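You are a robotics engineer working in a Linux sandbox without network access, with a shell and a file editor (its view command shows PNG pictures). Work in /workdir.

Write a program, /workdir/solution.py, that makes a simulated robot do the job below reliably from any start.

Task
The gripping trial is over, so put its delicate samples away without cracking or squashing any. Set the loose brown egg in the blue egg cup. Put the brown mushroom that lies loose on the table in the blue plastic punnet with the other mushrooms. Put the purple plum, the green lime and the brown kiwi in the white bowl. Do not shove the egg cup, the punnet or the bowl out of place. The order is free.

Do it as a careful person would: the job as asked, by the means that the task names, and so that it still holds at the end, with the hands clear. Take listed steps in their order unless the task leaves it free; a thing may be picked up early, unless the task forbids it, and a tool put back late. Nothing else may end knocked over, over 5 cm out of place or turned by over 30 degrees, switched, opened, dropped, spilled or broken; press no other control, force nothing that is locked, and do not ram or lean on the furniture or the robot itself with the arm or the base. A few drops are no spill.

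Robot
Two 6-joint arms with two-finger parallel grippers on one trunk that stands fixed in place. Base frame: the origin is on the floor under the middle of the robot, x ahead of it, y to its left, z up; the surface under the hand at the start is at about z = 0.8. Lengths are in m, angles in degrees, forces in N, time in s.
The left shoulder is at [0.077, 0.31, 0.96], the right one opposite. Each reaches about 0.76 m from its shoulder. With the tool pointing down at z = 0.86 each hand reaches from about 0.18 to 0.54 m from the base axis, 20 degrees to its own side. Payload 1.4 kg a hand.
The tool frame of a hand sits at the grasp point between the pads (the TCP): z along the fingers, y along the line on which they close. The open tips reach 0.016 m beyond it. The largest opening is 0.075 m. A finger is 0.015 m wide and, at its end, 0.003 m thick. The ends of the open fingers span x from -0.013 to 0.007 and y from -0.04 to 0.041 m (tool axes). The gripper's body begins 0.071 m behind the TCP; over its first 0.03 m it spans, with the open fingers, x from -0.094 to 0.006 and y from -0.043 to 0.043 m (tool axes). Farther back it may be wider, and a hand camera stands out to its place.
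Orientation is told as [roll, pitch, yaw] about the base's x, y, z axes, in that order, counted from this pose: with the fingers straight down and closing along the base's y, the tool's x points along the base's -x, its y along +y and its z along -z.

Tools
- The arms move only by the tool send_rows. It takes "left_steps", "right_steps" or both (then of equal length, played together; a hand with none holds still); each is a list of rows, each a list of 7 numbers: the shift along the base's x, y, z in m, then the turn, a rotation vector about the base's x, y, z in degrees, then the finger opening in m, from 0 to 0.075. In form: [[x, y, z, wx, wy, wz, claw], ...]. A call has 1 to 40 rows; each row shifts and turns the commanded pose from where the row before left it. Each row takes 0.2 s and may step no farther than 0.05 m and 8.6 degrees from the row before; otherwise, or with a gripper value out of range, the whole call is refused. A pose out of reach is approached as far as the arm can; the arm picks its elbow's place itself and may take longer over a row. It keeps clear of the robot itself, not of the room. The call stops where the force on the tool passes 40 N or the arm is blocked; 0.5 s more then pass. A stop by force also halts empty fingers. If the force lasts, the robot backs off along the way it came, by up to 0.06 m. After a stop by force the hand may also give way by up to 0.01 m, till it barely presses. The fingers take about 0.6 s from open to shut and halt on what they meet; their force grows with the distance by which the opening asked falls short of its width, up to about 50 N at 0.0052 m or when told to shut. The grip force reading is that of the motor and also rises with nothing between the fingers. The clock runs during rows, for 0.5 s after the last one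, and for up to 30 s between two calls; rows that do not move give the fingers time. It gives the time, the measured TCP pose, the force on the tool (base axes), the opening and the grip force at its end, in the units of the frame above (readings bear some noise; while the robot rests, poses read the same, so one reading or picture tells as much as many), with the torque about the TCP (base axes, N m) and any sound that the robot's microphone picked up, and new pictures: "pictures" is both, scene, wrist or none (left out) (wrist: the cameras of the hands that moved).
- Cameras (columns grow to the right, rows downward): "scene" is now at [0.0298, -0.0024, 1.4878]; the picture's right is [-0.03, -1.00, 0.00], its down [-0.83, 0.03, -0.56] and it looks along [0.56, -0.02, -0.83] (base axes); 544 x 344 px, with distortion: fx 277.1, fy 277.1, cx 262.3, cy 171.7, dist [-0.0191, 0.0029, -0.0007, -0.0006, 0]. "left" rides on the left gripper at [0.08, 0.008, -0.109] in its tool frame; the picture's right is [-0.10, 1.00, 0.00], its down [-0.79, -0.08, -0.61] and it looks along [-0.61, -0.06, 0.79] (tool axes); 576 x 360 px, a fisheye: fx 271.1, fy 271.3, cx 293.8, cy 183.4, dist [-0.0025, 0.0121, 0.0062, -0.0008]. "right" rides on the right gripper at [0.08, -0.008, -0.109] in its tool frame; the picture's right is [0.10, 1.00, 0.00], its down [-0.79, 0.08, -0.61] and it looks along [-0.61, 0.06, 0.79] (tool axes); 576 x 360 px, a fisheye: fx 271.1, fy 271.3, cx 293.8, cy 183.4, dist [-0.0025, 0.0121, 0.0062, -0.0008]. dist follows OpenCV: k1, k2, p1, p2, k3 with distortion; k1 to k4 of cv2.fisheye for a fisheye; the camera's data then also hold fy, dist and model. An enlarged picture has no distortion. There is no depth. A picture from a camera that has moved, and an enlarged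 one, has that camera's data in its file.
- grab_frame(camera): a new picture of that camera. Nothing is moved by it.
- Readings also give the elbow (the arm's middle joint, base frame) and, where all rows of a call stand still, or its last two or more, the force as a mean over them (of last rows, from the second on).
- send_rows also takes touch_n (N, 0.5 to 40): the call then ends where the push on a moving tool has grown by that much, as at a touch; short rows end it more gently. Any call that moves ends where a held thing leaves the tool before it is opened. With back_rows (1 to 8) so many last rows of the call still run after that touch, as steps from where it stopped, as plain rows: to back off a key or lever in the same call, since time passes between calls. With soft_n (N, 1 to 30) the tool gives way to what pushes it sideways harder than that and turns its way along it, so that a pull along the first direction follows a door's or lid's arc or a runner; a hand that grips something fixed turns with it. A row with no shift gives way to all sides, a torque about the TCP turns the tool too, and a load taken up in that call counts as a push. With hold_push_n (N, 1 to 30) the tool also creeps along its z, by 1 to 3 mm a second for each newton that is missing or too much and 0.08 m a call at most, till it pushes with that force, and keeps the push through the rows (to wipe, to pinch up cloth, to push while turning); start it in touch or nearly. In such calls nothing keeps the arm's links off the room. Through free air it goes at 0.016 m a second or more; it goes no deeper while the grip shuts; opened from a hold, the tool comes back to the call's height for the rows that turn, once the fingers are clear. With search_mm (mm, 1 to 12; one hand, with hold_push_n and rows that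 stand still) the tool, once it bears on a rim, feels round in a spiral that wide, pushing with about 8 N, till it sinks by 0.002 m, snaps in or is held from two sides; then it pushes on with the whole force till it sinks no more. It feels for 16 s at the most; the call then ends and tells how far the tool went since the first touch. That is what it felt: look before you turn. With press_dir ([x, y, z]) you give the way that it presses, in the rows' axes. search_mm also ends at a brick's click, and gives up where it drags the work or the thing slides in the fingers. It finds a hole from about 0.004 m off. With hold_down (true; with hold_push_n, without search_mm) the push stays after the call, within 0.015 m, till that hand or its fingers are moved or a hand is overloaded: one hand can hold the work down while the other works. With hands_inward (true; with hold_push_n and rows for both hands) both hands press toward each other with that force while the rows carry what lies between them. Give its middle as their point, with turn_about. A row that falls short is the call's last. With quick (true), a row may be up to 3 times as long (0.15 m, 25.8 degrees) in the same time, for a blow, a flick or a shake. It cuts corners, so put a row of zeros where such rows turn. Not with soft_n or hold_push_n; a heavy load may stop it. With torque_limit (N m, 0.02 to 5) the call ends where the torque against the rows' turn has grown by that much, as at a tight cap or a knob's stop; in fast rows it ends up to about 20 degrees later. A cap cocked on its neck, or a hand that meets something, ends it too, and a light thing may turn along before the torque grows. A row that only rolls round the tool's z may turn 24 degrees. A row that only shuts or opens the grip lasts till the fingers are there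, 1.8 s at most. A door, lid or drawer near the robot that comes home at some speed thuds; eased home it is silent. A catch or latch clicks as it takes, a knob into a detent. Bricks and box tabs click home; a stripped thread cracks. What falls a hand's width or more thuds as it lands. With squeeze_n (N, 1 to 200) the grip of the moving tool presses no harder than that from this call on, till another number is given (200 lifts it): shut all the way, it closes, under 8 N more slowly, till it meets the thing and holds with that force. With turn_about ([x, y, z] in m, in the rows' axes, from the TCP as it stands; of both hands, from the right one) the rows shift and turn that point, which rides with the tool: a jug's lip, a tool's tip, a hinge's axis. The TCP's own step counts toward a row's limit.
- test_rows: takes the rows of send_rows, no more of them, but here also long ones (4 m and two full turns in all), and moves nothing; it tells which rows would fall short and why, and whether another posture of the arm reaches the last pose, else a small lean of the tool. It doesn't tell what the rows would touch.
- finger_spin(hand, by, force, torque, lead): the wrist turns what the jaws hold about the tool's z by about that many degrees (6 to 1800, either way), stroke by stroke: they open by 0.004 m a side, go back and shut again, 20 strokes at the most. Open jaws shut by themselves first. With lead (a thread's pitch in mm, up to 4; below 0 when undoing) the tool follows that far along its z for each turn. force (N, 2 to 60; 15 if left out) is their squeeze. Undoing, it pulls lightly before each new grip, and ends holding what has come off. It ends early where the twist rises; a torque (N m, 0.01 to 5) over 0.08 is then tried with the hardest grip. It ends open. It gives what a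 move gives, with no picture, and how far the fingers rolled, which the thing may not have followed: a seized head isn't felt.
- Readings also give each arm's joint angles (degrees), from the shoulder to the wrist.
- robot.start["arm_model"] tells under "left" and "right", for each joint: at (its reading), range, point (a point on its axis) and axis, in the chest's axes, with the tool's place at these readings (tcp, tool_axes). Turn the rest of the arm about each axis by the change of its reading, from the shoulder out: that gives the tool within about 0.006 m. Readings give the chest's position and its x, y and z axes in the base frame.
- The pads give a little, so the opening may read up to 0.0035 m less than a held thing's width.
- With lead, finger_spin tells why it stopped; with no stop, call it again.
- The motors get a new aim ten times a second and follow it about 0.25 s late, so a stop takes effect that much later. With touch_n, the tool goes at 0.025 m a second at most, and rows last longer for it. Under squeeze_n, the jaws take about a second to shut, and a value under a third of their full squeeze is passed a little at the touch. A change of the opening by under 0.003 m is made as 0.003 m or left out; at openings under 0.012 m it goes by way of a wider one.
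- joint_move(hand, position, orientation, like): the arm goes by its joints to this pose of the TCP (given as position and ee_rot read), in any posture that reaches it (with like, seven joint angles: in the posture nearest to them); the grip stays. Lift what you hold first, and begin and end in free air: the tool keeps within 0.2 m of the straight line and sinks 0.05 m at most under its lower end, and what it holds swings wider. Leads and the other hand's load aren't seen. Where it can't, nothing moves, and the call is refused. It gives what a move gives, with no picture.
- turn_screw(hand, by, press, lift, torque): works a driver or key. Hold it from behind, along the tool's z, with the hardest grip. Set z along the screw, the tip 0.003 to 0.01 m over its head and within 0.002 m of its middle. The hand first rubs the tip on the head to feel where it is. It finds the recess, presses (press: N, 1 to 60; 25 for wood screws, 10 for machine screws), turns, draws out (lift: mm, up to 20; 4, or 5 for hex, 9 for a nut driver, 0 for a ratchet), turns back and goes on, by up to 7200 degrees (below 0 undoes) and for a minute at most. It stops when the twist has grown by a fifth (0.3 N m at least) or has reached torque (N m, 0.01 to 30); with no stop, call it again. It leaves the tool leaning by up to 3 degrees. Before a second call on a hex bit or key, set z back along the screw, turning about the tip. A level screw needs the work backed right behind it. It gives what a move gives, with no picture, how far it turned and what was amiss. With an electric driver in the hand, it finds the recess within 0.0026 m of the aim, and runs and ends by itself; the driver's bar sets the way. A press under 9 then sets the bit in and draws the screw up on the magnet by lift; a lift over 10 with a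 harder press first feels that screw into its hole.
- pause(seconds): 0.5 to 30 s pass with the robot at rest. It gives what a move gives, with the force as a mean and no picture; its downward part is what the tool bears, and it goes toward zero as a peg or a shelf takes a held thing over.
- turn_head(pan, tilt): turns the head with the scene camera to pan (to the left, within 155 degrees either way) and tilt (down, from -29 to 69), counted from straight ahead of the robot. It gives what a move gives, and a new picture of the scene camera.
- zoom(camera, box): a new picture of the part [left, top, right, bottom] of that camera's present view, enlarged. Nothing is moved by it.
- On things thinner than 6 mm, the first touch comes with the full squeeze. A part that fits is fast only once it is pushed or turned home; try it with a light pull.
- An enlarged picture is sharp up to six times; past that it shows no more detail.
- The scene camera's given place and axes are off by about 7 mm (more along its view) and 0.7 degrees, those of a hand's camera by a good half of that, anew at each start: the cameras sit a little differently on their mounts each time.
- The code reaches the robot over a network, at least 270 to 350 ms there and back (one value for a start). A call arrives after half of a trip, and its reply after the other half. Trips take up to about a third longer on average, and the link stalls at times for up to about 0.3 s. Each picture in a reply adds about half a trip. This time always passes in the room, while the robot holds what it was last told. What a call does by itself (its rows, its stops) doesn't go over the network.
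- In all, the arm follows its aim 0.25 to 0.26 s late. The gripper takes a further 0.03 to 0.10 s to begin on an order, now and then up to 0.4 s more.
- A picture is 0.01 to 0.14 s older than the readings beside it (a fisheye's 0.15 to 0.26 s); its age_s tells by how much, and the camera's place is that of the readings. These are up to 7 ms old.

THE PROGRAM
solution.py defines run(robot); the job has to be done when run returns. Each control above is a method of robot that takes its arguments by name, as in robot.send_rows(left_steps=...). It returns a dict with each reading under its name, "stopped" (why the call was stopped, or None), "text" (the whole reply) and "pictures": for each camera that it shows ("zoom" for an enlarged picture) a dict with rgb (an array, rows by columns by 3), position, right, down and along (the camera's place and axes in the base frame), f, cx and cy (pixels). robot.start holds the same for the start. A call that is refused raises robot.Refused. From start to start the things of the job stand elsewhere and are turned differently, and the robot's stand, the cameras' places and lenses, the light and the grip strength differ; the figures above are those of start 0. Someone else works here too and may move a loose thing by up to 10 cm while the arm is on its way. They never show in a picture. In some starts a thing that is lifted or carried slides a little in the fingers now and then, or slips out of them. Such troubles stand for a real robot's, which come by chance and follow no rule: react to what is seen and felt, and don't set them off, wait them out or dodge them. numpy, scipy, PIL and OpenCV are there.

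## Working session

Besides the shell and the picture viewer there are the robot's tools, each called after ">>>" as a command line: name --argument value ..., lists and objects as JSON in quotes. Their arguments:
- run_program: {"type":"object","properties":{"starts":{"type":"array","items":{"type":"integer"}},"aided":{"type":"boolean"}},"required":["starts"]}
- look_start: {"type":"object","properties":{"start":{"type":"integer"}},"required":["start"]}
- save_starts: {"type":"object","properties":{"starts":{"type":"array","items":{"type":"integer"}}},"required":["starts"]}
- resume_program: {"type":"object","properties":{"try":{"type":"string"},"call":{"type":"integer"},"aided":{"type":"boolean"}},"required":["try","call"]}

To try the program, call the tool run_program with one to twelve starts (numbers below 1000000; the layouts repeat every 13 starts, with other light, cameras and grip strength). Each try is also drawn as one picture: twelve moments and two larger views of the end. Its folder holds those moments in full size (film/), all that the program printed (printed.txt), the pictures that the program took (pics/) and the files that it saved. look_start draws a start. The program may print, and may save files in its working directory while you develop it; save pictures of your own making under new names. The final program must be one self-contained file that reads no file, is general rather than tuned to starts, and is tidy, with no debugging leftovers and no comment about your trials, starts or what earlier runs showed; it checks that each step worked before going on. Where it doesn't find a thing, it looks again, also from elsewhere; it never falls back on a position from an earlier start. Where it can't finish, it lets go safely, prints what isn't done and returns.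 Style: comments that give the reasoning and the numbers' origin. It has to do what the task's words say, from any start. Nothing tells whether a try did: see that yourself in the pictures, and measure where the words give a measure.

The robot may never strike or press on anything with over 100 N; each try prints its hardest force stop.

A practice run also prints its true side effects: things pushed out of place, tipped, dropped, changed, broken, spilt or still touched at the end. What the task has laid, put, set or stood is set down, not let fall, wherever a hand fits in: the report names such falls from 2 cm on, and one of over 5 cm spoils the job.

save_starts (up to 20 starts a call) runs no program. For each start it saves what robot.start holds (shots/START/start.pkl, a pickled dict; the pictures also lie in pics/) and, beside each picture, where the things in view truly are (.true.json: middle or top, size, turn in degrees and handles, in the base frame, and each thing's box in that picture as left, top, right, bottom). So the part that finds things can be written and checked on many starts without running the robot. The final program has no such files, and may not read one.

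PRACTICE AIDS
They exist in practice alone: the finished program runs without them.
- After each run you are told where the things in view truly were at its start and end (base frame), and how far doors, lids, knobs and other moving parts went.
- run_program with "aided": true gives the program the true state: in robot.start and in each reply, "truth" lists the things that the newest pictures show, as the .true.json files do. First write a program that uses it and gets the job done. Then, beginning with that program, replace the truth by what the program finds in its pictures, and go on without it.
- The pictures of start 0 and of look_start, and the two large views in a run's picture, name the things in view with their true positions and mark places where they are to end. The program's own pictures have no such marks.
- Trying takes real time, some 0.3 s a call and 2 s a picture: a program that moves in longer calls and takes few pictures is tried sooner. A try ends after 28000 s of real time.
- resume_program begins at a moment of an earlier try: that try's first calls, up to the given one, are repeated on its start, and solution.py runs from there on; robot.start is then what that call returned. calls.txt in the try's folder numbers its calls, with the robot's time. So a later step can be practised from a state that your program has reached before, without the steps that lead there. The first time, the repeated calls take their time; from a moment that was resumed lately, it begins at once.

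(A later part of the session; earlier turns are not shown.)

```bash
cd /workdir; cat src/e_job.py
```

```text
# ---------------------------------------------------------------------------------------------------
# Finding things in a picture of the whole table
# ---------------------------------------------------------------------------------------------------

def within_reach(points):
    """The part of the table that the job can lie on: ahead of the robot and within an arm's length."""
    return (points[..., 0] > 0.25) & (np.hypot(points[..., 0] - 0.08, np.abs(points[..., 1]) - 0.31) < 0.76)


def spot_vessels(picture, last_seen):
    """Rough places of the vessels: where their colour, laid out on a map of the table, fills their shape
    and not its surroundings.  Places near where one was seen last count for more."""
    cell = 0.005
    x, y = np.mgrid[0.2:0.95:cell, -0.9:0.9:cell]
    patch = cell * (np.indices((57, 57)) - 28)
    radius = np.hypot(*patch)

    def match(name, mask, height, inside, around):
        places = np.dstack([x, y, np.full_like(x, TABLE + height)])
        u, v = np.moveaxis(picture.pixels(places).astype(np.float32), 2, 0)
        laid_out = cv2.remap(mask.astype(np.float32), u, v, cv2.INTER_LINEAR)
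        score = cv2.filter2D(laid_out, -1, inside / inside.sum() - around / around.sum()) * within_reach(places)
        if name in last_seen:
            score -= 0.2 * (length((places - last_seen[name])[..., :2]) > 0.15)
        return score.max(), Thing(name, places.reshape(-1, 3)[score.argmax()] - height * UP)

    blue, punnets = picture.blue(), []
    solid = filled(blue, 0.008 * picture.scale([0.6, 0.0, TABLE]))   # the mushrooms included
    for heading in np.radians(np.arange(-90, 90, 10)):
        axes = turn(heading * UP)
        beyond = (np.abs(np.tensordot(patch, axes[:2, :2], (0, 0))) - PUNNET_CORE).max(2) - 0.015
        score, punnet = match(PUNNET, solid, 0.046, beyond < 0, np.abs(beyond - 0.025) < 0.015)
        punnets.append((score, replace(punnet, axes=axes)))
    full = picture.white() + 0.8 * picture.produce()   # fruit may hide half of the bowl's wall
    bowl = match(BOWL, full, 0.066, np.abs(radius - 0.062) < 0.012, np.abs(radius - 0.090) < 0.010)
    found = {thing.name: thing for score, thing in (max(punnets, key=lambda pair: pair[0]), bowl) if score > 0.4}
    if PUNNET in found:
        blue &= gap_to(picture.cover(found[PUNNET].points(SPARSE))) > 0.008 * picture.scale(found[PUNNET].position)
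    score, cup = match(CUP, blue, 0.020, radius < 0.024, np.abs(radius - 0.050) < 0.010)
    return {**found, CUP: cup} if score > 0.25 else found


def spot_loose(picture, vessels, last_seen):
    """Rough places of the things that lie on the table."""
    lumps, middles, mouths = [], [], [picture.cover(vessel.points(MOUTH)) for vessel in vessels]
    for lump in picture.lumps(picture.produce(), 0.011 * picture.scale([0.75, 0.0, TABLE])):
        middle = picture.on_level(lump.middle, TABLE + 0.023)
        if within_reach(middle) and not any(mouth[tuple(lump.middle[::-1])] for mouth in mouths):
            lumps.append(lump)
            middles.append(middle)
    # All five show a circle of about 23 mm radius, unless they are partly hidden.  Egg and mushroom are
    # alike in the shade, so it also counts that things mostly stay where they were.
    costs = [[picture.tint_misfit(lump.mask, name) + (np.log(lump.radius / picture.scale(middle) / 0.023) / 0.2) ** 2
              + min((length(middle - last_seen.get(name, middle)) / 0.03) ** 2, 5)
              for lump, middle in zip(lumps, middles)] for name in HOME]
    names = list(HOME)
    return {names[i]: Thing(names[i], middles[j]) for i, j in assign(costs, 24).items()}


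def spot_mushrooms(picture, punnet, let_go):
    """What is in the punnet.  The mushrooms are all alike, but no other can be where ours was let go."""
    lumps = picture.lumps(picture.cover(punnet.points(MOUTH)) & ~picture.blue() & ~picture.hand,
                          0.008 * picture.scale(punnet.position))
    middles = [picture.on_level(lump.middle, TABLE + 0.019) for lump in lumps]
    return [Thing(MUSHROOM if length((middle - let_go)[:2]) < 0.035 else FILLING, middle) for middle in middles]


def spot_egg(picture, cup):
    """What is in the egg cup.  An egg behind it could not hide the cup's white inside."""
    inside = picture.cover(cup.position + lathe([(0.018, RIM[CUP])], 0.004))
    shell = filled(picture.produce() | picture.glaring(), 0.003 * picture.scale(cup.position))
    if (inside & shell).sum() > 0.5 * inside.sum():
        return [Thing(EGG, cup.position + EGG_SEATS[1] * UP, turn([0, -np.pi / 2, 0]))]
    return []


def spot_fruit(picture, bowl):
    """What is in the bowl.  The fruits touch and hide each other, so each pixel goes to the nearest hue."""
    names = [name for name in HOME if HOME[name] == BOWL]
    scale = picture.scale(bowl.position + 0.04 * UP)
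    rim = bowl.points(COLOURED)
    near_rim = np.zeros(picture.size, np.uint8)
    for pixel in picture.pixels(rim[(rim - bowl.position)[:, :2] @ (picture.origin - bowl.position)[:2] > 0]):
        cv2.circle(near_rim, pixel.round().astype(int), round(0.005 * scale), 1, -1)
    nearest = np.argmin([np.hypot(picture.red - TINT[name][1], (picture.yellow - TINT[name][2]) / 2)
                         for name in names], 0)
    produce, found = picture.produce() & picture.cover(bowl.points(MOUTH)), []
    for i, name in enumerate(names):
        # Where two colours meet, a thin seam may look like the third.
        mask = cv2.morphologyEx((produce & (nearest == i)).astype(np.uint8), cv2.MORPH_OPEN, disc(0.003 * scale))
        mask = filled(main_parts(mask > 0, 0.3), 0.003 * scale)
        if mask.sum() < 0.15 * np.pi * (0.024 * scale) ** 2:
            continue
        # A fruit's middle is 32 mm up in the bottom of the bowl, and 52 mm where it leans on the wall.
        thing = Thing(name, picture.on_level(np.argwhere(mask).mean(0)[::-1], TABLE + 0.042))
        if outline := picture.outline(mask, near_rim > 0):
            fits = [fit([replace(thing, axes=turn(heading * UP), outlines=(outline,))],
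                        [[0.015, 0.015, 0.008, 0.4, 0.4, 0.4]]) for heading in np.radians([0, 60, 120])]
            thing = min(fits, key=lambda result: result.cost).things[0]
        # A glossy fruit mirrors the bowl at its edge, so it looks up to 10 % smaller and farther than it is.
        # It lies where on its line of sight it just touches the bowl or another fruit.
        nearer = np.arange(-0.005, 0.04, 0.001)
        places = thing.position + nearer[:, None] * unit(picture.origin - thing.position)
        gaps = Terrain([bowl, *found], bowl.position).distance(places) - RADII[name][2]
        costs = (gaps / 0.002) ** 2 + (nearer / 0.012 - (name != KIWI)) ** 2
        found.append(replace(thing, position=places[costs.argmin()]))
    return found


# ---------------------------------------------------------------------------------------------------
# The job
# ---------------------------------------------------------------------------------------------------

ATTEMPTS = 6   # for each thing
DETOUR = 15    # the cost of laying the egg down to take it anew; it grows by as much each time


class Job:
    def __init__(self, robot):
        self.robot = robot
        self.arms = [Arm(robot, side) for side in ("left", "right")]
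        self.things = {}      # by name: the vessels, and what lies loose on the table
        self.contents = {}    # by vessel: what is in it, told from its foot
        self.measured = {}    # rough place and fitted shape of each thing that has been left alone since
        self.last_seen = {}   # places
        self.handled = set()  # things that have been picked up
        self.astray = []      # names of things that were missed at their place, in that order
        self.overview = None
        self.attempts = dict.fromkeys(HOME, 0)
        self.detour = DETOUR

    # ----- what is where ---------------------------------------------------------------------------

    def done(self):
        return {thing.name for contents in self.contents.values() for thing in contents} & set(HOME)

    def everything(self, but=None):
        things = [thing for thing in self.things.values() if thing.name != but]
        for name, contents in self.contents.items():
            if vessel := self.things.get(name):
                things += [thing.out_of(vessel.position, np.eye(3)) for thing in contents]
        return things

    def level(self):
        """A height 15 mm over everything, wherever it may have been moved."""
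        return 0.015 + max([thing.points(SPARSE)[:, 2].max() for thing in self.everything()] + [TABLE + RIM[BOWL]])

    def close_up(self, picture, things):
        """An enlarged picture of these things, or the picture itself if they nearly fill it."""
        pixels = picture.pixels(np.vstack([thing.points(SPARSE) for thing in things]))
        margin = 0.014 * picture.scale(things[0].position)
        low, high = np.clip([pixels.min(0) - margin, pixels.max(0) + margin], 0, picture.size[::-1])
        if (high - low).max() > 0.85 * picture.size[0] or (high - low).min() < 8:
            return picture
        reply = self.robot.zoom(camera=picture.arm.side if picture.arm else "scene",
                                box=[int(value) for value in (*low, *high)])
        return Picture(reply["pictures"]["zoom"], picture.wood, picture.arm)

    def measure(self, picture, rough):
        """Fit the shapes of newly spotted things to enlarged pictures, unless they still lie as they did."""
        for name, guess in rough.items():
            if name in self.things:
                continue
            if name not in self.measured or length(self.measured[name][0] - guess.position) > 0.004:
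                near = self.close_up(picture, [guess])
                outline = recognise(near, list({**rough, **self.things}.values()), 0.03).get(name)
                thing = best_lie(replace(guess, outlines=(outline,)), 0.015).things[0] if outline else guess
                self.measured[name] = guess.position, thing
            self.things[name] = self.measured[name][1]

    def inspect(self, name, picture):
        """Note what is in a vessel.  What was seen in it before and does not show now is taken to be hidden."""
        vessel, carried = self.things[name], self.handled - set(self.things)
        picture = self.close_up(picture, [vessel])
        if name == PUNNET:
            found = spot_mushrooms(picture, vessel, self.last_seen[MUSHROOM] if MUSHROOM in carried else np.inf)
        else:
            found = (spot_egg if name == CUP else spot_fruit)(picture, vessel)
        found = [thing.into(vessel.position, np.eye(3)) for thing in found if thing.name in {*carried, FILLING}]
        names = {thing.name for thing in found}
        self.contents[name] = found + [thing for thing in self.contents.get(name, []) if thing.name not in names]

    def views(self):
        """Pictures of the table: from the head with the arms out of the way, then from each hand, held high,
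        looking ahead and across."""
        for arm in self.arms:
            arm.park(self.level())
        self.overview = Picture(self.robot.turn_head(pan=0, tilt=52)["pictures"]["scene"])
        yield self.overview
        for arm in self.arms:
            for x, heading, pitch in ((0.42, 0, 20), (0.52, -55, 35)):
                axes = orientations([heading * arm.sign], [pitch])[0]
                arm.travel(np.array([x, 0.28 * arm.sign, 1.0]), axes, self.level())
                yield self.look(arm)
            arm.park(self.level())

    def survey(self):
        """Look from one place after another, until each thing is seen on the table or in its vessel."""
        for picture in self.views():
            if picture is self.overview:
                self.things = {}
            self.measure(picture, spot_vessels(picture, self.last_seen))
            vessels = [name for name in VESSELS if name in self.things]
            loose = spot_loose(picture, [self.things[name] for name in vessels], self.last_seen)
            # Until its vessel is found, there is no telling whether a thing is in it.
            loose = {name: thing for name, thing in loose.items() if HOME[name] in vessels}
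            if picture is self.overview:   # what lies on the table is in no vessel, whatever was believed
                for contents in self.contents.values():
                    contents[:] = [thing for thing in contents if thing.name not in loose]
            self.measure(picture, {name: thing for name, thing in loose.items() if name not in self.done()})
            self.last_seen.update({name: thing.position for name, thing in self.things.items()})
            for name in vessels:
                lost = self.handled - self.done() - set(self.things)
                if name not in self.contents or name in map(HOME.get, lost):
                    self.inspect(name, picture)
            if self.done() | set(self.things) >= {*HOME, *VESSELS}:
                return

    def fit_hand(self, arm, outlines, focus=None):
        """How the hand's believed pose and the things' places have to change to agree with these outlines."""
        seen = [replace(thing, outlines=(outlines[name], *thing.outlines[:2 * (name == focus)]))
                for name, thing in self.things.items() if name in outlines]
        if not seen:
            return Fit([], [], np.zeros(3), np.eye(3), 0.0)
        # The scene camera places things against each other to about 3 mm.
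        return fit(seen, [resting_spread(thing.name, 0.003) for thing in seen], arm.position, arm.doubt())

    def look(self, arm, focus=None):
        """Find the hand among the things with its own camera; measure the focus, and what it holds, closely."""
        data = self.robot.grab_frame(camera=arm.side)["pictures"][arm.side]
        wide = Picture(data, arm.wood, arm)
        # A first, generous search tells where the things seem to be from this hand.
        rough = self.fit_hand(arm, recognise(wide, self.everything(), 0.025 + 3 * arm.doubt()[0]))
        seeming = [thing.into(arm.position + rough.shift, rough.twist).out_of(arm.position, np.eye(3))
                   for thing in self.everything()]
        outlines = recognise(wide, seeming, 0.02)
        subjects = [thing for thing in seeming if thing.name == focus] + ([wide.held] if wide.held else [])
        if subjects:
            near = self.close_up(wide, subjects)
            coloured = recognise(near, seeming, 0.02)
            others = [thing for thing in seeming if thing.name in self.things] + subjects
            for thing in subjects:
                if outline := sharpened(near, thing, coloured.get(thing.name, outlines.get(thing.name)), others):
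                    outlines[thing.name] = outline
        if arm.held:
            self.measure_held(arm, outlines.get(arm.held.name))

        result = self.fit_hand(arm, outlines, focus)
        arm.shift, arm.twist = arm.shift + result.shift, result.twist @ arm.twist
        arm.located_at = arm.read_position, arm.read_axes
        seen = {thing.name: thing for thing, miss in zip(result.things, result.misses) if miss < 0.002}
        self.things.update({name: replace(thing, outlines=self.things[name].outlines) for name, thing in seen.items()})
        if focus:
            if focus not in seen:
                self.miss(focus)
            self.things[focus] = best_lie(seen[focus], 0.0005).things[0] if focus in HOME else seen[focus]
        picture = Picture(data, arm.wood, arm)
        if focus in HOME:
            self.check_neighbours(picture, focus, seen)
        return picture

    def miss(self, name):
        self.astray.append(name)
        raise Setback(f"the {name} is not where it was")

    def check_neighbours(self, picture, focus, seen):
        """A neighbour that has been moved may now be in the hand's way.  The head sees what the hand does not."""
        scene = Picture(self.robot.grab_frame(camera="scene")["pictures"]["scene"], self.overview.wood)
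        for name, thing in self.things.items():
            # 0.1 m for the move, and 0.25 m for the hand and a vessel.  A doubt that keeps coming is false.
            if name not in seen and length(thing.position - self.things[focus].position) < 0.35:
                vacancy = max(picture.vacancy(thing), scene.vacancy(thing) - self.overview.vacancy(thing))
                if vacancy > 0.3 and self.astray.count(name) < 2:
                    self.miss(name)

    @staticmethod
    def measure_held(arm, outline):
        """A held thing may have slid along the pads, or swung about the line between them."""
        if outline:
            outline = replace(outline, origin=(outline.origin - arm.position) @ arm.axes, rays=outline.rays @ arm.axes)
            result = fit([replace(arm.held, outlines=(outline,))], [[0.005, 0.001, 0.005, 0.12, 0.12, 0.12]])
            if result.misses[0] < 0.002:
                arm.held = result.things[0]

    # ----- taking and putting ----------------------------------------------------------------------

    def vantage(self, arm, position, axes, focus, leeway):
        """A place for a look, within `leeway` beside a position: from there the egg might hide the whole cup."""
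        if focus != CUP:
            return position
        places = position + grid(leeway, leeway, leeway / 4)
        view = arm.view(places, axes, self.things[CUP].position + lathe([(0.025, RIM[CUP])], 0.004))
        # The way from where the hand is counts too, so that it does not waver between two sides.
        ways = (length(places - position) + 0.3 * length(places - arm.position)) / leeway
        return places[(ways - 5 * np.minimum(view, 0.7) + 5 * (arm.slack(places, axes) < 0)).argmin()]

    def go_over(self, arm, position, axes, focus):
        """Travel to above a pose, a little back along the fingers, from where the camera sees the place."""
        lookout = position - 0.04 * axes[:, 2]
        lookout[2] = max(position[2] + 0.05, arm.height_over(self.level(), axes))
        if focus == BOWL:
            lookout[2] = max(lookout[2], BOWL_VIEW + 0.025 - axes[2] @ CAMERA)
        arm.travel(self.vantage(arm, lookout, axes, focus, 0.06), axes, self.level())

    def approach(self, arm, focus, plan, standoff, within):
        """Bring the hand to the best pose of a plan, which is made anew after each look.

        The last look is taken from `standoff` above the pose, so that little can go astray after it.
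        With no standoff, the look from above everything has to do.
        """
        purpose = f"at the {focus or 'table'}"
        position, axes = plan().best(purpose, np.inf)
        self.go_over(arm, position, axes, focus)
        for _ in range(6):
            was = self.things.get(focus)
            self.look(arm, focus)
            poses = plan()
            # A change of mind has to pay for itself; going along with a thing that has been moved is none.
            same = position + self.things[focus].position - was.position if focus else position
            poses.costs += (np.minimum((length(turn_between(axes, poses.axes)) / 9) ** 2, 8)
                            + np.minimum((length(poses.positions - same) / 0.012) ** 2, 4))
            before, (position, axes) = position, poses.best(purpose)
            if not arm.held:
                arm.claw = approach_opening(self.things[focus], axes)
            halt = self.vantage(arm, position + standoff * UP, axes, focus, 0.016)
            way, turning = halt - arm.position, length(turn_between(arm.axes, axes))
            if turning > 20 or length((position - before)[:2]) > 0.045:
                self.go_over(arm, position, axes, focus)
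            elif not standoff or (length(way) < 0.012 and turning < 8):
                arm.descend(position, axes, within)
                return
            else:
                if length(way[:2]) > 0.015:
                    arm.rise(self.level())
                arm.line(halt, axes, CARRY, early=8)
        raise Setback(f"the hand does not come to rest {purpose}")

    def terrain(self, name, but=None):
        return Terrain(self.everything(but), self.things[name].position)

    def grasps(self, arm, name):
        poses = grasps(arm, self.things[name], self.terrain(name, but=name))
        if name == EGG:
            costs = upending_costs(arm, poses, self.things[EGG], self.things[CUP], self.terrain(CUP, but=EGG))
            poses.costs += np.minimum(costs, self.detour)
        return poses

    def placings(self, arm, held):
        home = HOME[held.name]
        return placings_in(arm, held, self.things[home], self.contents[home], self.terrain(home, but=held.name))

    def take(self, arm, name):
        self.measured.pop(name, None)
        arm.claw = OPEN
        self.approach(arm, name, lambda: self.grasps(arm, name), 0.035, 0.004)
        arm.fingers(0.0)
        arm.taken = self.things.pop(name), arm.read_position, arm.read_axes
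        thing = arm.taken[0].into(arm.position, arm.axes)
        # The pads give by up to 3.5 mm.  Much less than that means a grip on the very edge, or on nothing.
        if not -0.009 < arm.opening - width_of(thing, np.eye(3)) < 0.006:
            raise Setback(f"the fingers closed to {arm.opening * 1000:.0f} mm on the {name}")
        thing.position[1] = 0   # the pads centre it
        arm.held = thing
        self.handled.add(name)
        arm.rise(self.level())

    def release(self, arm):
        self.last_seen[arm.held.name] = arm.held.out_of(arm.position, arm.axes).position
        arm.held = None
        arm.fingers(min(OPEN, arm.opening + RELEASE_PLAY + 0.002))
        arm.rise(self.level(), SLOW)

    def put(self, arm):
        # The bowl is roomy and has to be seen from high up.  The cup is only 3 mm wider than the egg.
        home = HOME[arm.held.name]
        standoff, within = {BOWL: (0.0, 0.005), PUNNET: (0.035, 0.003), CUP: (0.024, 0.002)}[home]
        self.approach(arm, home, lambda: self.placings(arm, arm.held), standoff, within)
        position, axes = arm.position, arm.axes
        self.release(arm)
        if home == BOWL:   # fruit rolls, and only from above can the room for the next one be measured
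            arm.claw = OPEN
            self.go_over(arm, position, axes, BOWL)
            self.inspect(BOWL, self.look(arm, BOWL))

    def free_spot(self, arm, was):
        """A place of bare wood, well inside the table's edge and the arm's reach, near where a thing was."""
        spots = grid(0.25, 0.4, 0.01) + [0.5, was.position[1], TABLE]
        picture = self.overview
        bare = picture.bare() | (gap_to(picture.cover(was.points(SPARSE))) < 4)
        u, v = np.clip(picture.pixels(spots), 0, np.array(picture.size[::-1]) - 1).astype(int).T
        clear = gap_to(~ndimage.binary_closing(bare, iterations=2))[v, u] / picture.scale(was.position)
        apart = np.min([length(spots[:, None, :2] - thing.points(SPARSE)[::5, :2]).min(1)
                        for thing in self.everything()], 0)
        # With the tool pointing down, the arm has most freedom about 0.42 m from its shoulder.
        costs = (((length((spots - arm.kinematics.base)[:, :2]) - 0.42) / 0.05) ** 2
                 + 30 * np.exp(-clear / 0.018) + 30 * np.exp(-apart / 0.03) + length(spots - was.position) / 0.04)
        if HOME[was.name] in self.astray[-1:]:   # it may now stand anywhere within 0.1 m of where it was
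            costs += 20 * (length(spots[:, None] - self.things[HOME[was.name]].points(SPARSE)[::5]).min(1) < 0.14)
        return spots[(costs + 100 * (clear < 0.025)).argmin()]

    def lay_down(self, arm):
        """Set the held thing on the table.  An egg is laid across the arm: so it is easiest to stand up."""
        was = arm.taken[0]
        spot = self.free_spot(arm, was) + 0.016 * UP
        axes = orientations(bearing(arm, spot) + np.arange(-130, 131, 5), np.arange(-40, 56, 5), (-14, -7, 0, 7, 14))

        def plan():
            lie = axes @ arm.held.axes
            if was.name == EGG:
                outward = unit((spot - arm.kinematics.base) * [1, 1, 0])
                costs = ((lie[:, 2, 0] + 0.17) / 0.15) ** 2 + (lie[:, :, 0] @ outward / 0.3) ** 2
            else:
                costs = 60 * (1 - lie[:, 2] @ was.axes[2])
            return placings(arm, arm.held, spot[None], axes, costs[None], Terrain(self.everything(), spot))

        self.approach(arm, None, plan, 0.03, 0.004)
        self.release(arm)

    def put_back(self, arm):
        """The last resort: at the readings at which a thing was taken it is back on the table."""
        position, axes = arm.taken[1] + arm.shift + SET_GAP * UP, arm.twist @ arm.taken[2]
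        self.go_over(arm, position, axes, None)
        arm.line(position, axes, early=8)
        self.release(arm)

    def cost_with(self, arm, name):
        poses = self.grasps(arm, name)
        if name == EGG or not np.isfinite(poses.least()):
            return poses.least()
        held = self.things[name].into(*poses.best(f"at the {name}", np.inf))
        return poses.least() + min(self.placings(arm, held).least(), DETOUR * 4)

    def move(self, name):
        """One attempt to put a thing in its vessel.  An egg that this grip cannot stand up stays in the hand."""
        arm = min(self.arms, key=lambda arm: self.cost_with(arm, name))
        self.take(arm, name)
        if name == EGG and self.placings(arm, arm.held).least() > self.detour + 8:
            self.detour += DETOUR
        else:
            self.put(arm)

    def free_hands(self):
        """Leave the hands empty, open and over everything."""
        for arm in self.arms:
            try:
                if arm.held:
                    self.lay_down(arm)
            finally:
                if arm.held:
                    self.put_back(arm)
            if arm.claw == 0:   # after a poor grip, which may still pinch something
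                arm.fingers(min(OPEN, arm.opening + APPROACH_PLAY))
            arm.rise(self.level())

    def step(self):
        """Look at the table and try the next thing.  Returns whether there was one."""
        self.free_hands()
        self.survey()
        waiting = [name for name in HOME if name in self.things and self.attempts[name] < ATTEMPTS]
        if waiting:
            # What has failed twice waits for the others, which may be in its way.  The egg is last by HOME's
            # order: the hand has to swing low and wide to stand it up.
            name = min(waiting, key=lambda name: self.attempts[name] // 2)
            self.attempts[name] += 1
            self.move(name)
        return bool(waiting)


def run(robot):
    job = Job(robot)
    for _ in range(len(HOME) * ATTEMPTS + 3):   # the last rounds only free the hands and look
        try:
            if not job.step():
                break
        except Exception as trouble:   # whatever it was, the safe way on is to set down what is held and look
            print(f"{trouble}; looking again")
    for name, home in HOME.items():
        print(f"the {name} is in the {home}" if name in job.done() else f"NOT DONE: the {name} is not in the {home}")
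```

```bash
cd /workdir; cat src/c_arm.py
```

```text
# ---------------------------------------------------------------------------------------------------
# Moving
# ---------------------------------------------------------------------------------------------------

ROW_TIME = 0.2
FAST, CARRY, SLOW = 0.20, 0.11, 0.05   # top speeds in m/s: empty, loaded, and close to things
TURN_RATE = 190                        # degrees that count as one metre; keeps FAST rows under 8.6 degrees
PLAY = np.array([0.2, 0.75, 0.5, 0.35, 0.35, 0.3])   # degrees by which each joint stops short of its aim, as measured
LEAST_BEND = 24   # degrees, costing 12 mm of reach: at a straighter elbow, friction can read as a force over 40 N
SQUEEZE = 4.0                          # N: holds the kiwi's weight several times over, and soft food dents at 7
TILT_DOUBT = 0.07                      # radians by which the hand may be turned unnoticed, about the TCP


class Kinematics:
    """Closed-form joints of an arm: a turn, three parallel hinges, a sideways hinge and a roll."""

    def __init__(self, model, chest):
        point, axis = np.array(model["point"]) + chest, np.array(model["axis"])
        wrist = point[6] + axis[6] * ((point[5] - point[6]) @ axis[6])
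        self.base = np.array([*point[0, :2], point[1, 2]])
        self.offset = length(point[1, :2] - point[0, :2])
        self.upper, self.fore = length(point[3] - point[1]), length(point[4] - point[3])
        self.neck = length(wrist - point[4])
        self.tool = np.array(model["tool_axes"]) @ (np.array(model["tcp"]) + chest - wrist)
        # The elbow's reading where the arm is stretched.
        self.kink = model["at"][3] - np.degrees(np.arccos(unit(point[3] - point[1]) @ unit(point[4] - point[3])))
        # The turn is kept to the front.
        low, high = np.array(model["range"], float).T
        self.low = np.array([-100, low[1], self.kink + LEAST_BEND, low[4], low[5] - 90, low[6]])
        self.high = np.array([100, high[1], high[3], high[4], high[5] - 90, high[6]])

    def joints(self, position, axes, drawn_in=False):
        """Angles in degrees; `drawn_in` takes too far a pose towards the shoulder, at its own height."""
        wrist = position - axes @ self.tool - self.base
        swing = np.arctan2(wrist[..., 1], wrist[..., 0])
        out = np.stack([np.cos(swing), np.sin(swing), 0 * swing], -1)
        x, z = axes[..., 0], axes[..., 2]
        side = np.arcsin(np.clip((z * np.cross(UP, out)).sum(-1), -1, 1))
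        lean = np.arctan2((z * out).sum(-1), z[..., 2]) % (2 * np.pi)
        far = length(wrist[..., :2]) - self.offset - self.neck * np.sin(lean)
        high = wrist[..., 2] - self.neck * np.cos(lean)
        if drawn_in:
            span = abs(self.upper + self.fore * np.exp(1j * np.radians(self.low[2] - self.kink)))
            far = np.minimum(far, np.sqrt(np.maximum(span ** 2 - high ** 2, 0)))
        cosine = (far ** 2 + high ** 2 - self.upper ** 2 - self.fore ** 2) / (2 * self.upper * self.fore)
        bend = np.arccos(np.clip(cosine, -1, 1))
        shoulder = np.arctan2(far, high) - np.arctan2(self.fore * np.sin(bend), self.upper + self.fore * np.cos(bend))
        unrolled = np.cos(lean)[..., None] * out - np.sin(lean)[..., None] * UP
        roll = np.arctan2((x * np.cross(z, unrolled)).sum(-1), (x * unrolled).sum(-1))
        elbow = bend + np.radians(self.kink)
        return np.degrees(np.stack([swing, shoulder, elbow, lean - shoulder - elbow, side, roll], -1))

    def poses(self, joints):
        swing, shoulder, elbow, pitch, side, roll = np.radians(joints).T[..., None]
        out = np.hstack([np.cos(swing), np.sin(swing), 0 * swing])

        def leaning(angle):
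            return np.sin(angle) * out + np.cos(angle) * UP

        lean = shoulder + elbow + pitch
        wrist = (self.base + self.offset * out + self.upper * leaning(shoulder)
                 + self.fore * leaning(shoulder + elbow - np.radians(self.kink)) + self.neck * leaning(lean))
        z, unrolled = np.cos(side) * leaning(lean) + np.sin(side) * np.cross(UP, out), leaning(lean + np.pi / 2)
        x = np.cos(roll) * unrolled + np.sin(roll) * np.cross(z, unrolled)
        axes = np.stack([x, np.cross(z, x), z], -1)
        return wrist + axes @ self.tool, axes


class Arm:
    """One arm.  `position` and `axes` are where the tool is believed to be: the readings, corrected by
    the `shift` and `twist` that its camera has last found."""

    def __init__(self, robot, side):
        self.robot, self.side, self.sign = robot, side, 1 if side == "left" else -1
        self.kinematics = Kinematics(robot.start["arm_model"][side], np.array(robot.start["chest position"]))
        self.shift, self.twist, self.mount = np.zeros(3), np.eye(3), np.zeros(3)
        self.located_at = None   # the reading at which shift and twist were found
        self.lead = np.zeros(6)  # degrees by which the joints' aims are ahead of their readings
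        self.claw = OPEN
        self.held = None         # the Thing between the fingers, in the tool frame
        self.taken = None        # how it lay on the table, and the reading (position, axes) at which it was taken
        self.parked = False
        self.read(robot.start)
        picture = Picture(robot.start["pictures"][side], arm=self)
        self.mount, self.wood = camera_mount(picture, self), picture.wood

    def read(self, reply):
        self.read_position = np.array(reply[f"{self.side}_position"])
        self.read_axes = Rotation.from_euler("xyz", reply[f"{self.side}_ee_rot"], degrees=True).as_matrix() @ DOWN
        self.opening = reply[f"{self.side}_opening"]

    @property
    def position(self):
        return self.read_position + self.shift

    @property
    def axes(self):
        return self.twist @ self.read_axes

    def joints(self, position, axes, drawn_in=False):
        return self.kinematics.joints(position - self.shift, self.twist.T @ axes, drawn_in)

    def slack(self, position, axes):
        """Degrees that the tightest joint has left at these poses."""
        joints = self.joints(position, axes)
        return np.minimum(joints - self.kinematics.low, self.kinematics.high - joints).min(-1)

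    def doubt(self):
        """Spread of the believed pose.  It grows on the way from where the camera last found the hand, up to
        the scene camera's error plus the arm's (12 mm), and the task's 2 to 6 degrees."""
        share = 1.0
        if self.located_at is not None:
            position, axes = self.located_at
            way = length(self.read_position - position) + length(turn_between(axes, self.read_axes)) / TURN_RATE
            share = min(0.7, 0.2 + way)
        return share * np.array([0.012, 0.012, 0.008, 0.06, 0.06, 0.06])

    def shape(self):
        """Points of the hand and of what it holds, in the tool frame."""
        hand = hand_shape(self.opening)
        return np.vstack([hand, self.held.points(SPARSE)]) if self.held else hand

    def view(self, positions, axes, points):
        """For each position, the share of the points that the camera sees past the fingers and their load."""
        rays = unit((points - positions[:, None]) @ axes - LENS)
        shape = self.shape()
        # The shape's points lie about 4 degrees apart, and the picture reaches 38 degrees from its middle.
        hidden = (rays @ unit(shape[shape[:, 2] > -0.07] - LENS).T).max(-1) > np.cos(np.radians(2.5))
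        return (~hidden & (rays @ LOOK > np.cos(np.radians(35)))).mean(1)

    def send(self, rows, **options):
        # A row may step 0.05 m and 8.6 degrees, and a call may have 40 rows.
        parts = 1 + np.maximum(length(rows[:, :3]) / 0.049, length(rows[:, 3:]) / 8.5).astype(int)
        rows = np.repeat(rows / parts[:, None], parts, 0)
        for first in range(0, len(rows), 40):
            steps = [[*map(float, row), float(self.claw)] for row in rows[first:first + 40]]
            self.parked = False
            reply = self.robot.send_rows(**{f"{self.side}_steps": steps}, **options)
            self.read(reply)
            if stop := reply["stopped"] or "":
                self.lead = np.zeros(6)   # a stop puts the aim on the reading
            if "force" in stop:   # in case it was friction that the arm felt
                self.kinematics.low[2] = min(self.kinematics.low[2] + 5, self.kinematics.kink + LEAST_BEND + 15)
            # Every sample is over 35 mm thick, so fingers that are closer than 25 mm have lost it.
            if self.held and (self.opening < 0.025 or "left the tool" in stop):
                name, self.held = self.held.name, None
                raise Setback(f"the {name} slipped out of the fingers")
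            if stop:
                raise Setback(f"the {self.side} arm {stop}")

    def follow(self, positions, axes, speed):
        """Go along a finely sampled path from the present pose, easing in and out.

        Through friction each joint trails its aim, so the aim leads by that play, on the side to which the
        joint is moving.  Left alone, a change of direction would cost the tool up to 15 mm.
        """
        way = np.maximum(length(np.diff(positions, axis=0)), length(turn_between(axes[:-1], axes[1:])) / TURN_RATE)
        way = np.concatenate([[0], np.cumsum(way + 1e-9)])
        t = np.linspace(0, 1, 2 + int(1.5 * way[-1] / (speed * ROW_TIME)))   # the easing peaks at 1.5 times the mean
        picks = np.interp(t * t * (3 - 2 * t) * way[-1], way, np.arange(len(way))).round().astype(int)
        joints, leads = self.joints(positions[picks], axes[picks], drawn_in=True), [self.lead]
        joints[0] = self.joints(self.position, self.axes)
        for step in np.diff(joints, axis=0):
            leads.append(np.clip(leads[-1] + 6 * step, -PLAY, PLAY))
        positions, axes = self.kinematics.poses(joints + leads)
        self.lead = leads[-1]
        self.send(np.hstack([np.diff(positions, axis=0), turn_between(axes[:-1], axes[1:])]))
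        # What a joint falls short is partly chance, and partly more lead than was reckoned with.
        self.lead = self.lead + np.clip(0.4 * (joints[-1] - self.joints(self.position, self.axes)), -PLAY, PLAY)

    def line(self, position, axes=None, speed=SLOW, early=1):
        """Go straight to a pose; with `early` > 1, make the turn and the level part of the way first."""
        t = np.linspace(0, 1, 400)[:, None]
        ahead = 1 - (1 - t) ** early
        turning = turn_between(self.axes, self.axes if axes is None else axes)
        self.follow(self.position + np.hstack([ahead, ahead, t]) * (position - self.position),
                    Rotation.from_rotvec(ahead * turning, degrees=True).as_matrix() @ self.axes, speed)

    def descend(self, position, axes, within):
        """Come down on a pose, and make up for what the joints leave of the way.

        If that brings the hand no lower, it has landed: more would only make the soft wrist give way sideways.
        """
        self.line(position, axes, early=8)
        for _ in range(3):
            excess = self.position - position
            if length(excess) < within:
                return
            self.line(position)
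            if excess[2] > 0.002 and (self.position - position)[2] > 0.75 * excess[2]:
                break
        if length((self.position - position) / [0.008, 0.008, 0.012]) > 1:
            raise Setback(f"the {self.side} hand does not get to its place")

    def height_over(self, level, axes):
        """The TCP's height at which all of the hand and its load stays above a level."""
        shape = self.shape()
        return level - (axes[..., 2, :] @ shape.T - TILT_DOUBT * length(shape)).min(-1)

    def rise(self, level, speed=CARRY):
        """Go straight up over a level.  After pressing on something, the first try only takes the push off."""
        for _ in range(3):
            missing = self.height_over(level, self.axes) - self.position[2]
            if missing < 0.008:
                return
            self.line(self.position + missing * UP, speed=SLOW if self.held else speed)

    def travel(self, position, axes, level):
        """Go to a far pose by the joints, so that it stays in reach, and pass over all that is below the level."""
        self.rise(level)
        start, goal = self.joints(self.position, self.axes), self.joints(position, axes, drawn_in=True)
        positions, turned = self.kinematics.poses(np.linspace(start, goal, 800))
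        positions, turned = positions + self.shift, self.twist @ turned
        lift = np.maximum(self.height_over(level, turned) - positions[:, 2], 0)
        positions[:, 2] += np.maximum(lift - np.linspace(lift[0], lift[-1], len(lift)), 0)
        self.follow(positions, turned, CARRY if self.held else FAST)

    def park(self, level):
        """Swing out to the side, where the arm hides nothing of the table from the head."""
        if not self.parked:
            axes = self.twist @ orientations([55 * self.sign], [12])[0]
            self.travel(self.shift + [0.26, 0.62 * self.sign, 0.98], axes, level)
            self.parked = True

    def fingers(self, claw):
        self.claw = claw
        self.send(np.zeros((1, 6)), squeeze_n=SQUEEZE)
```

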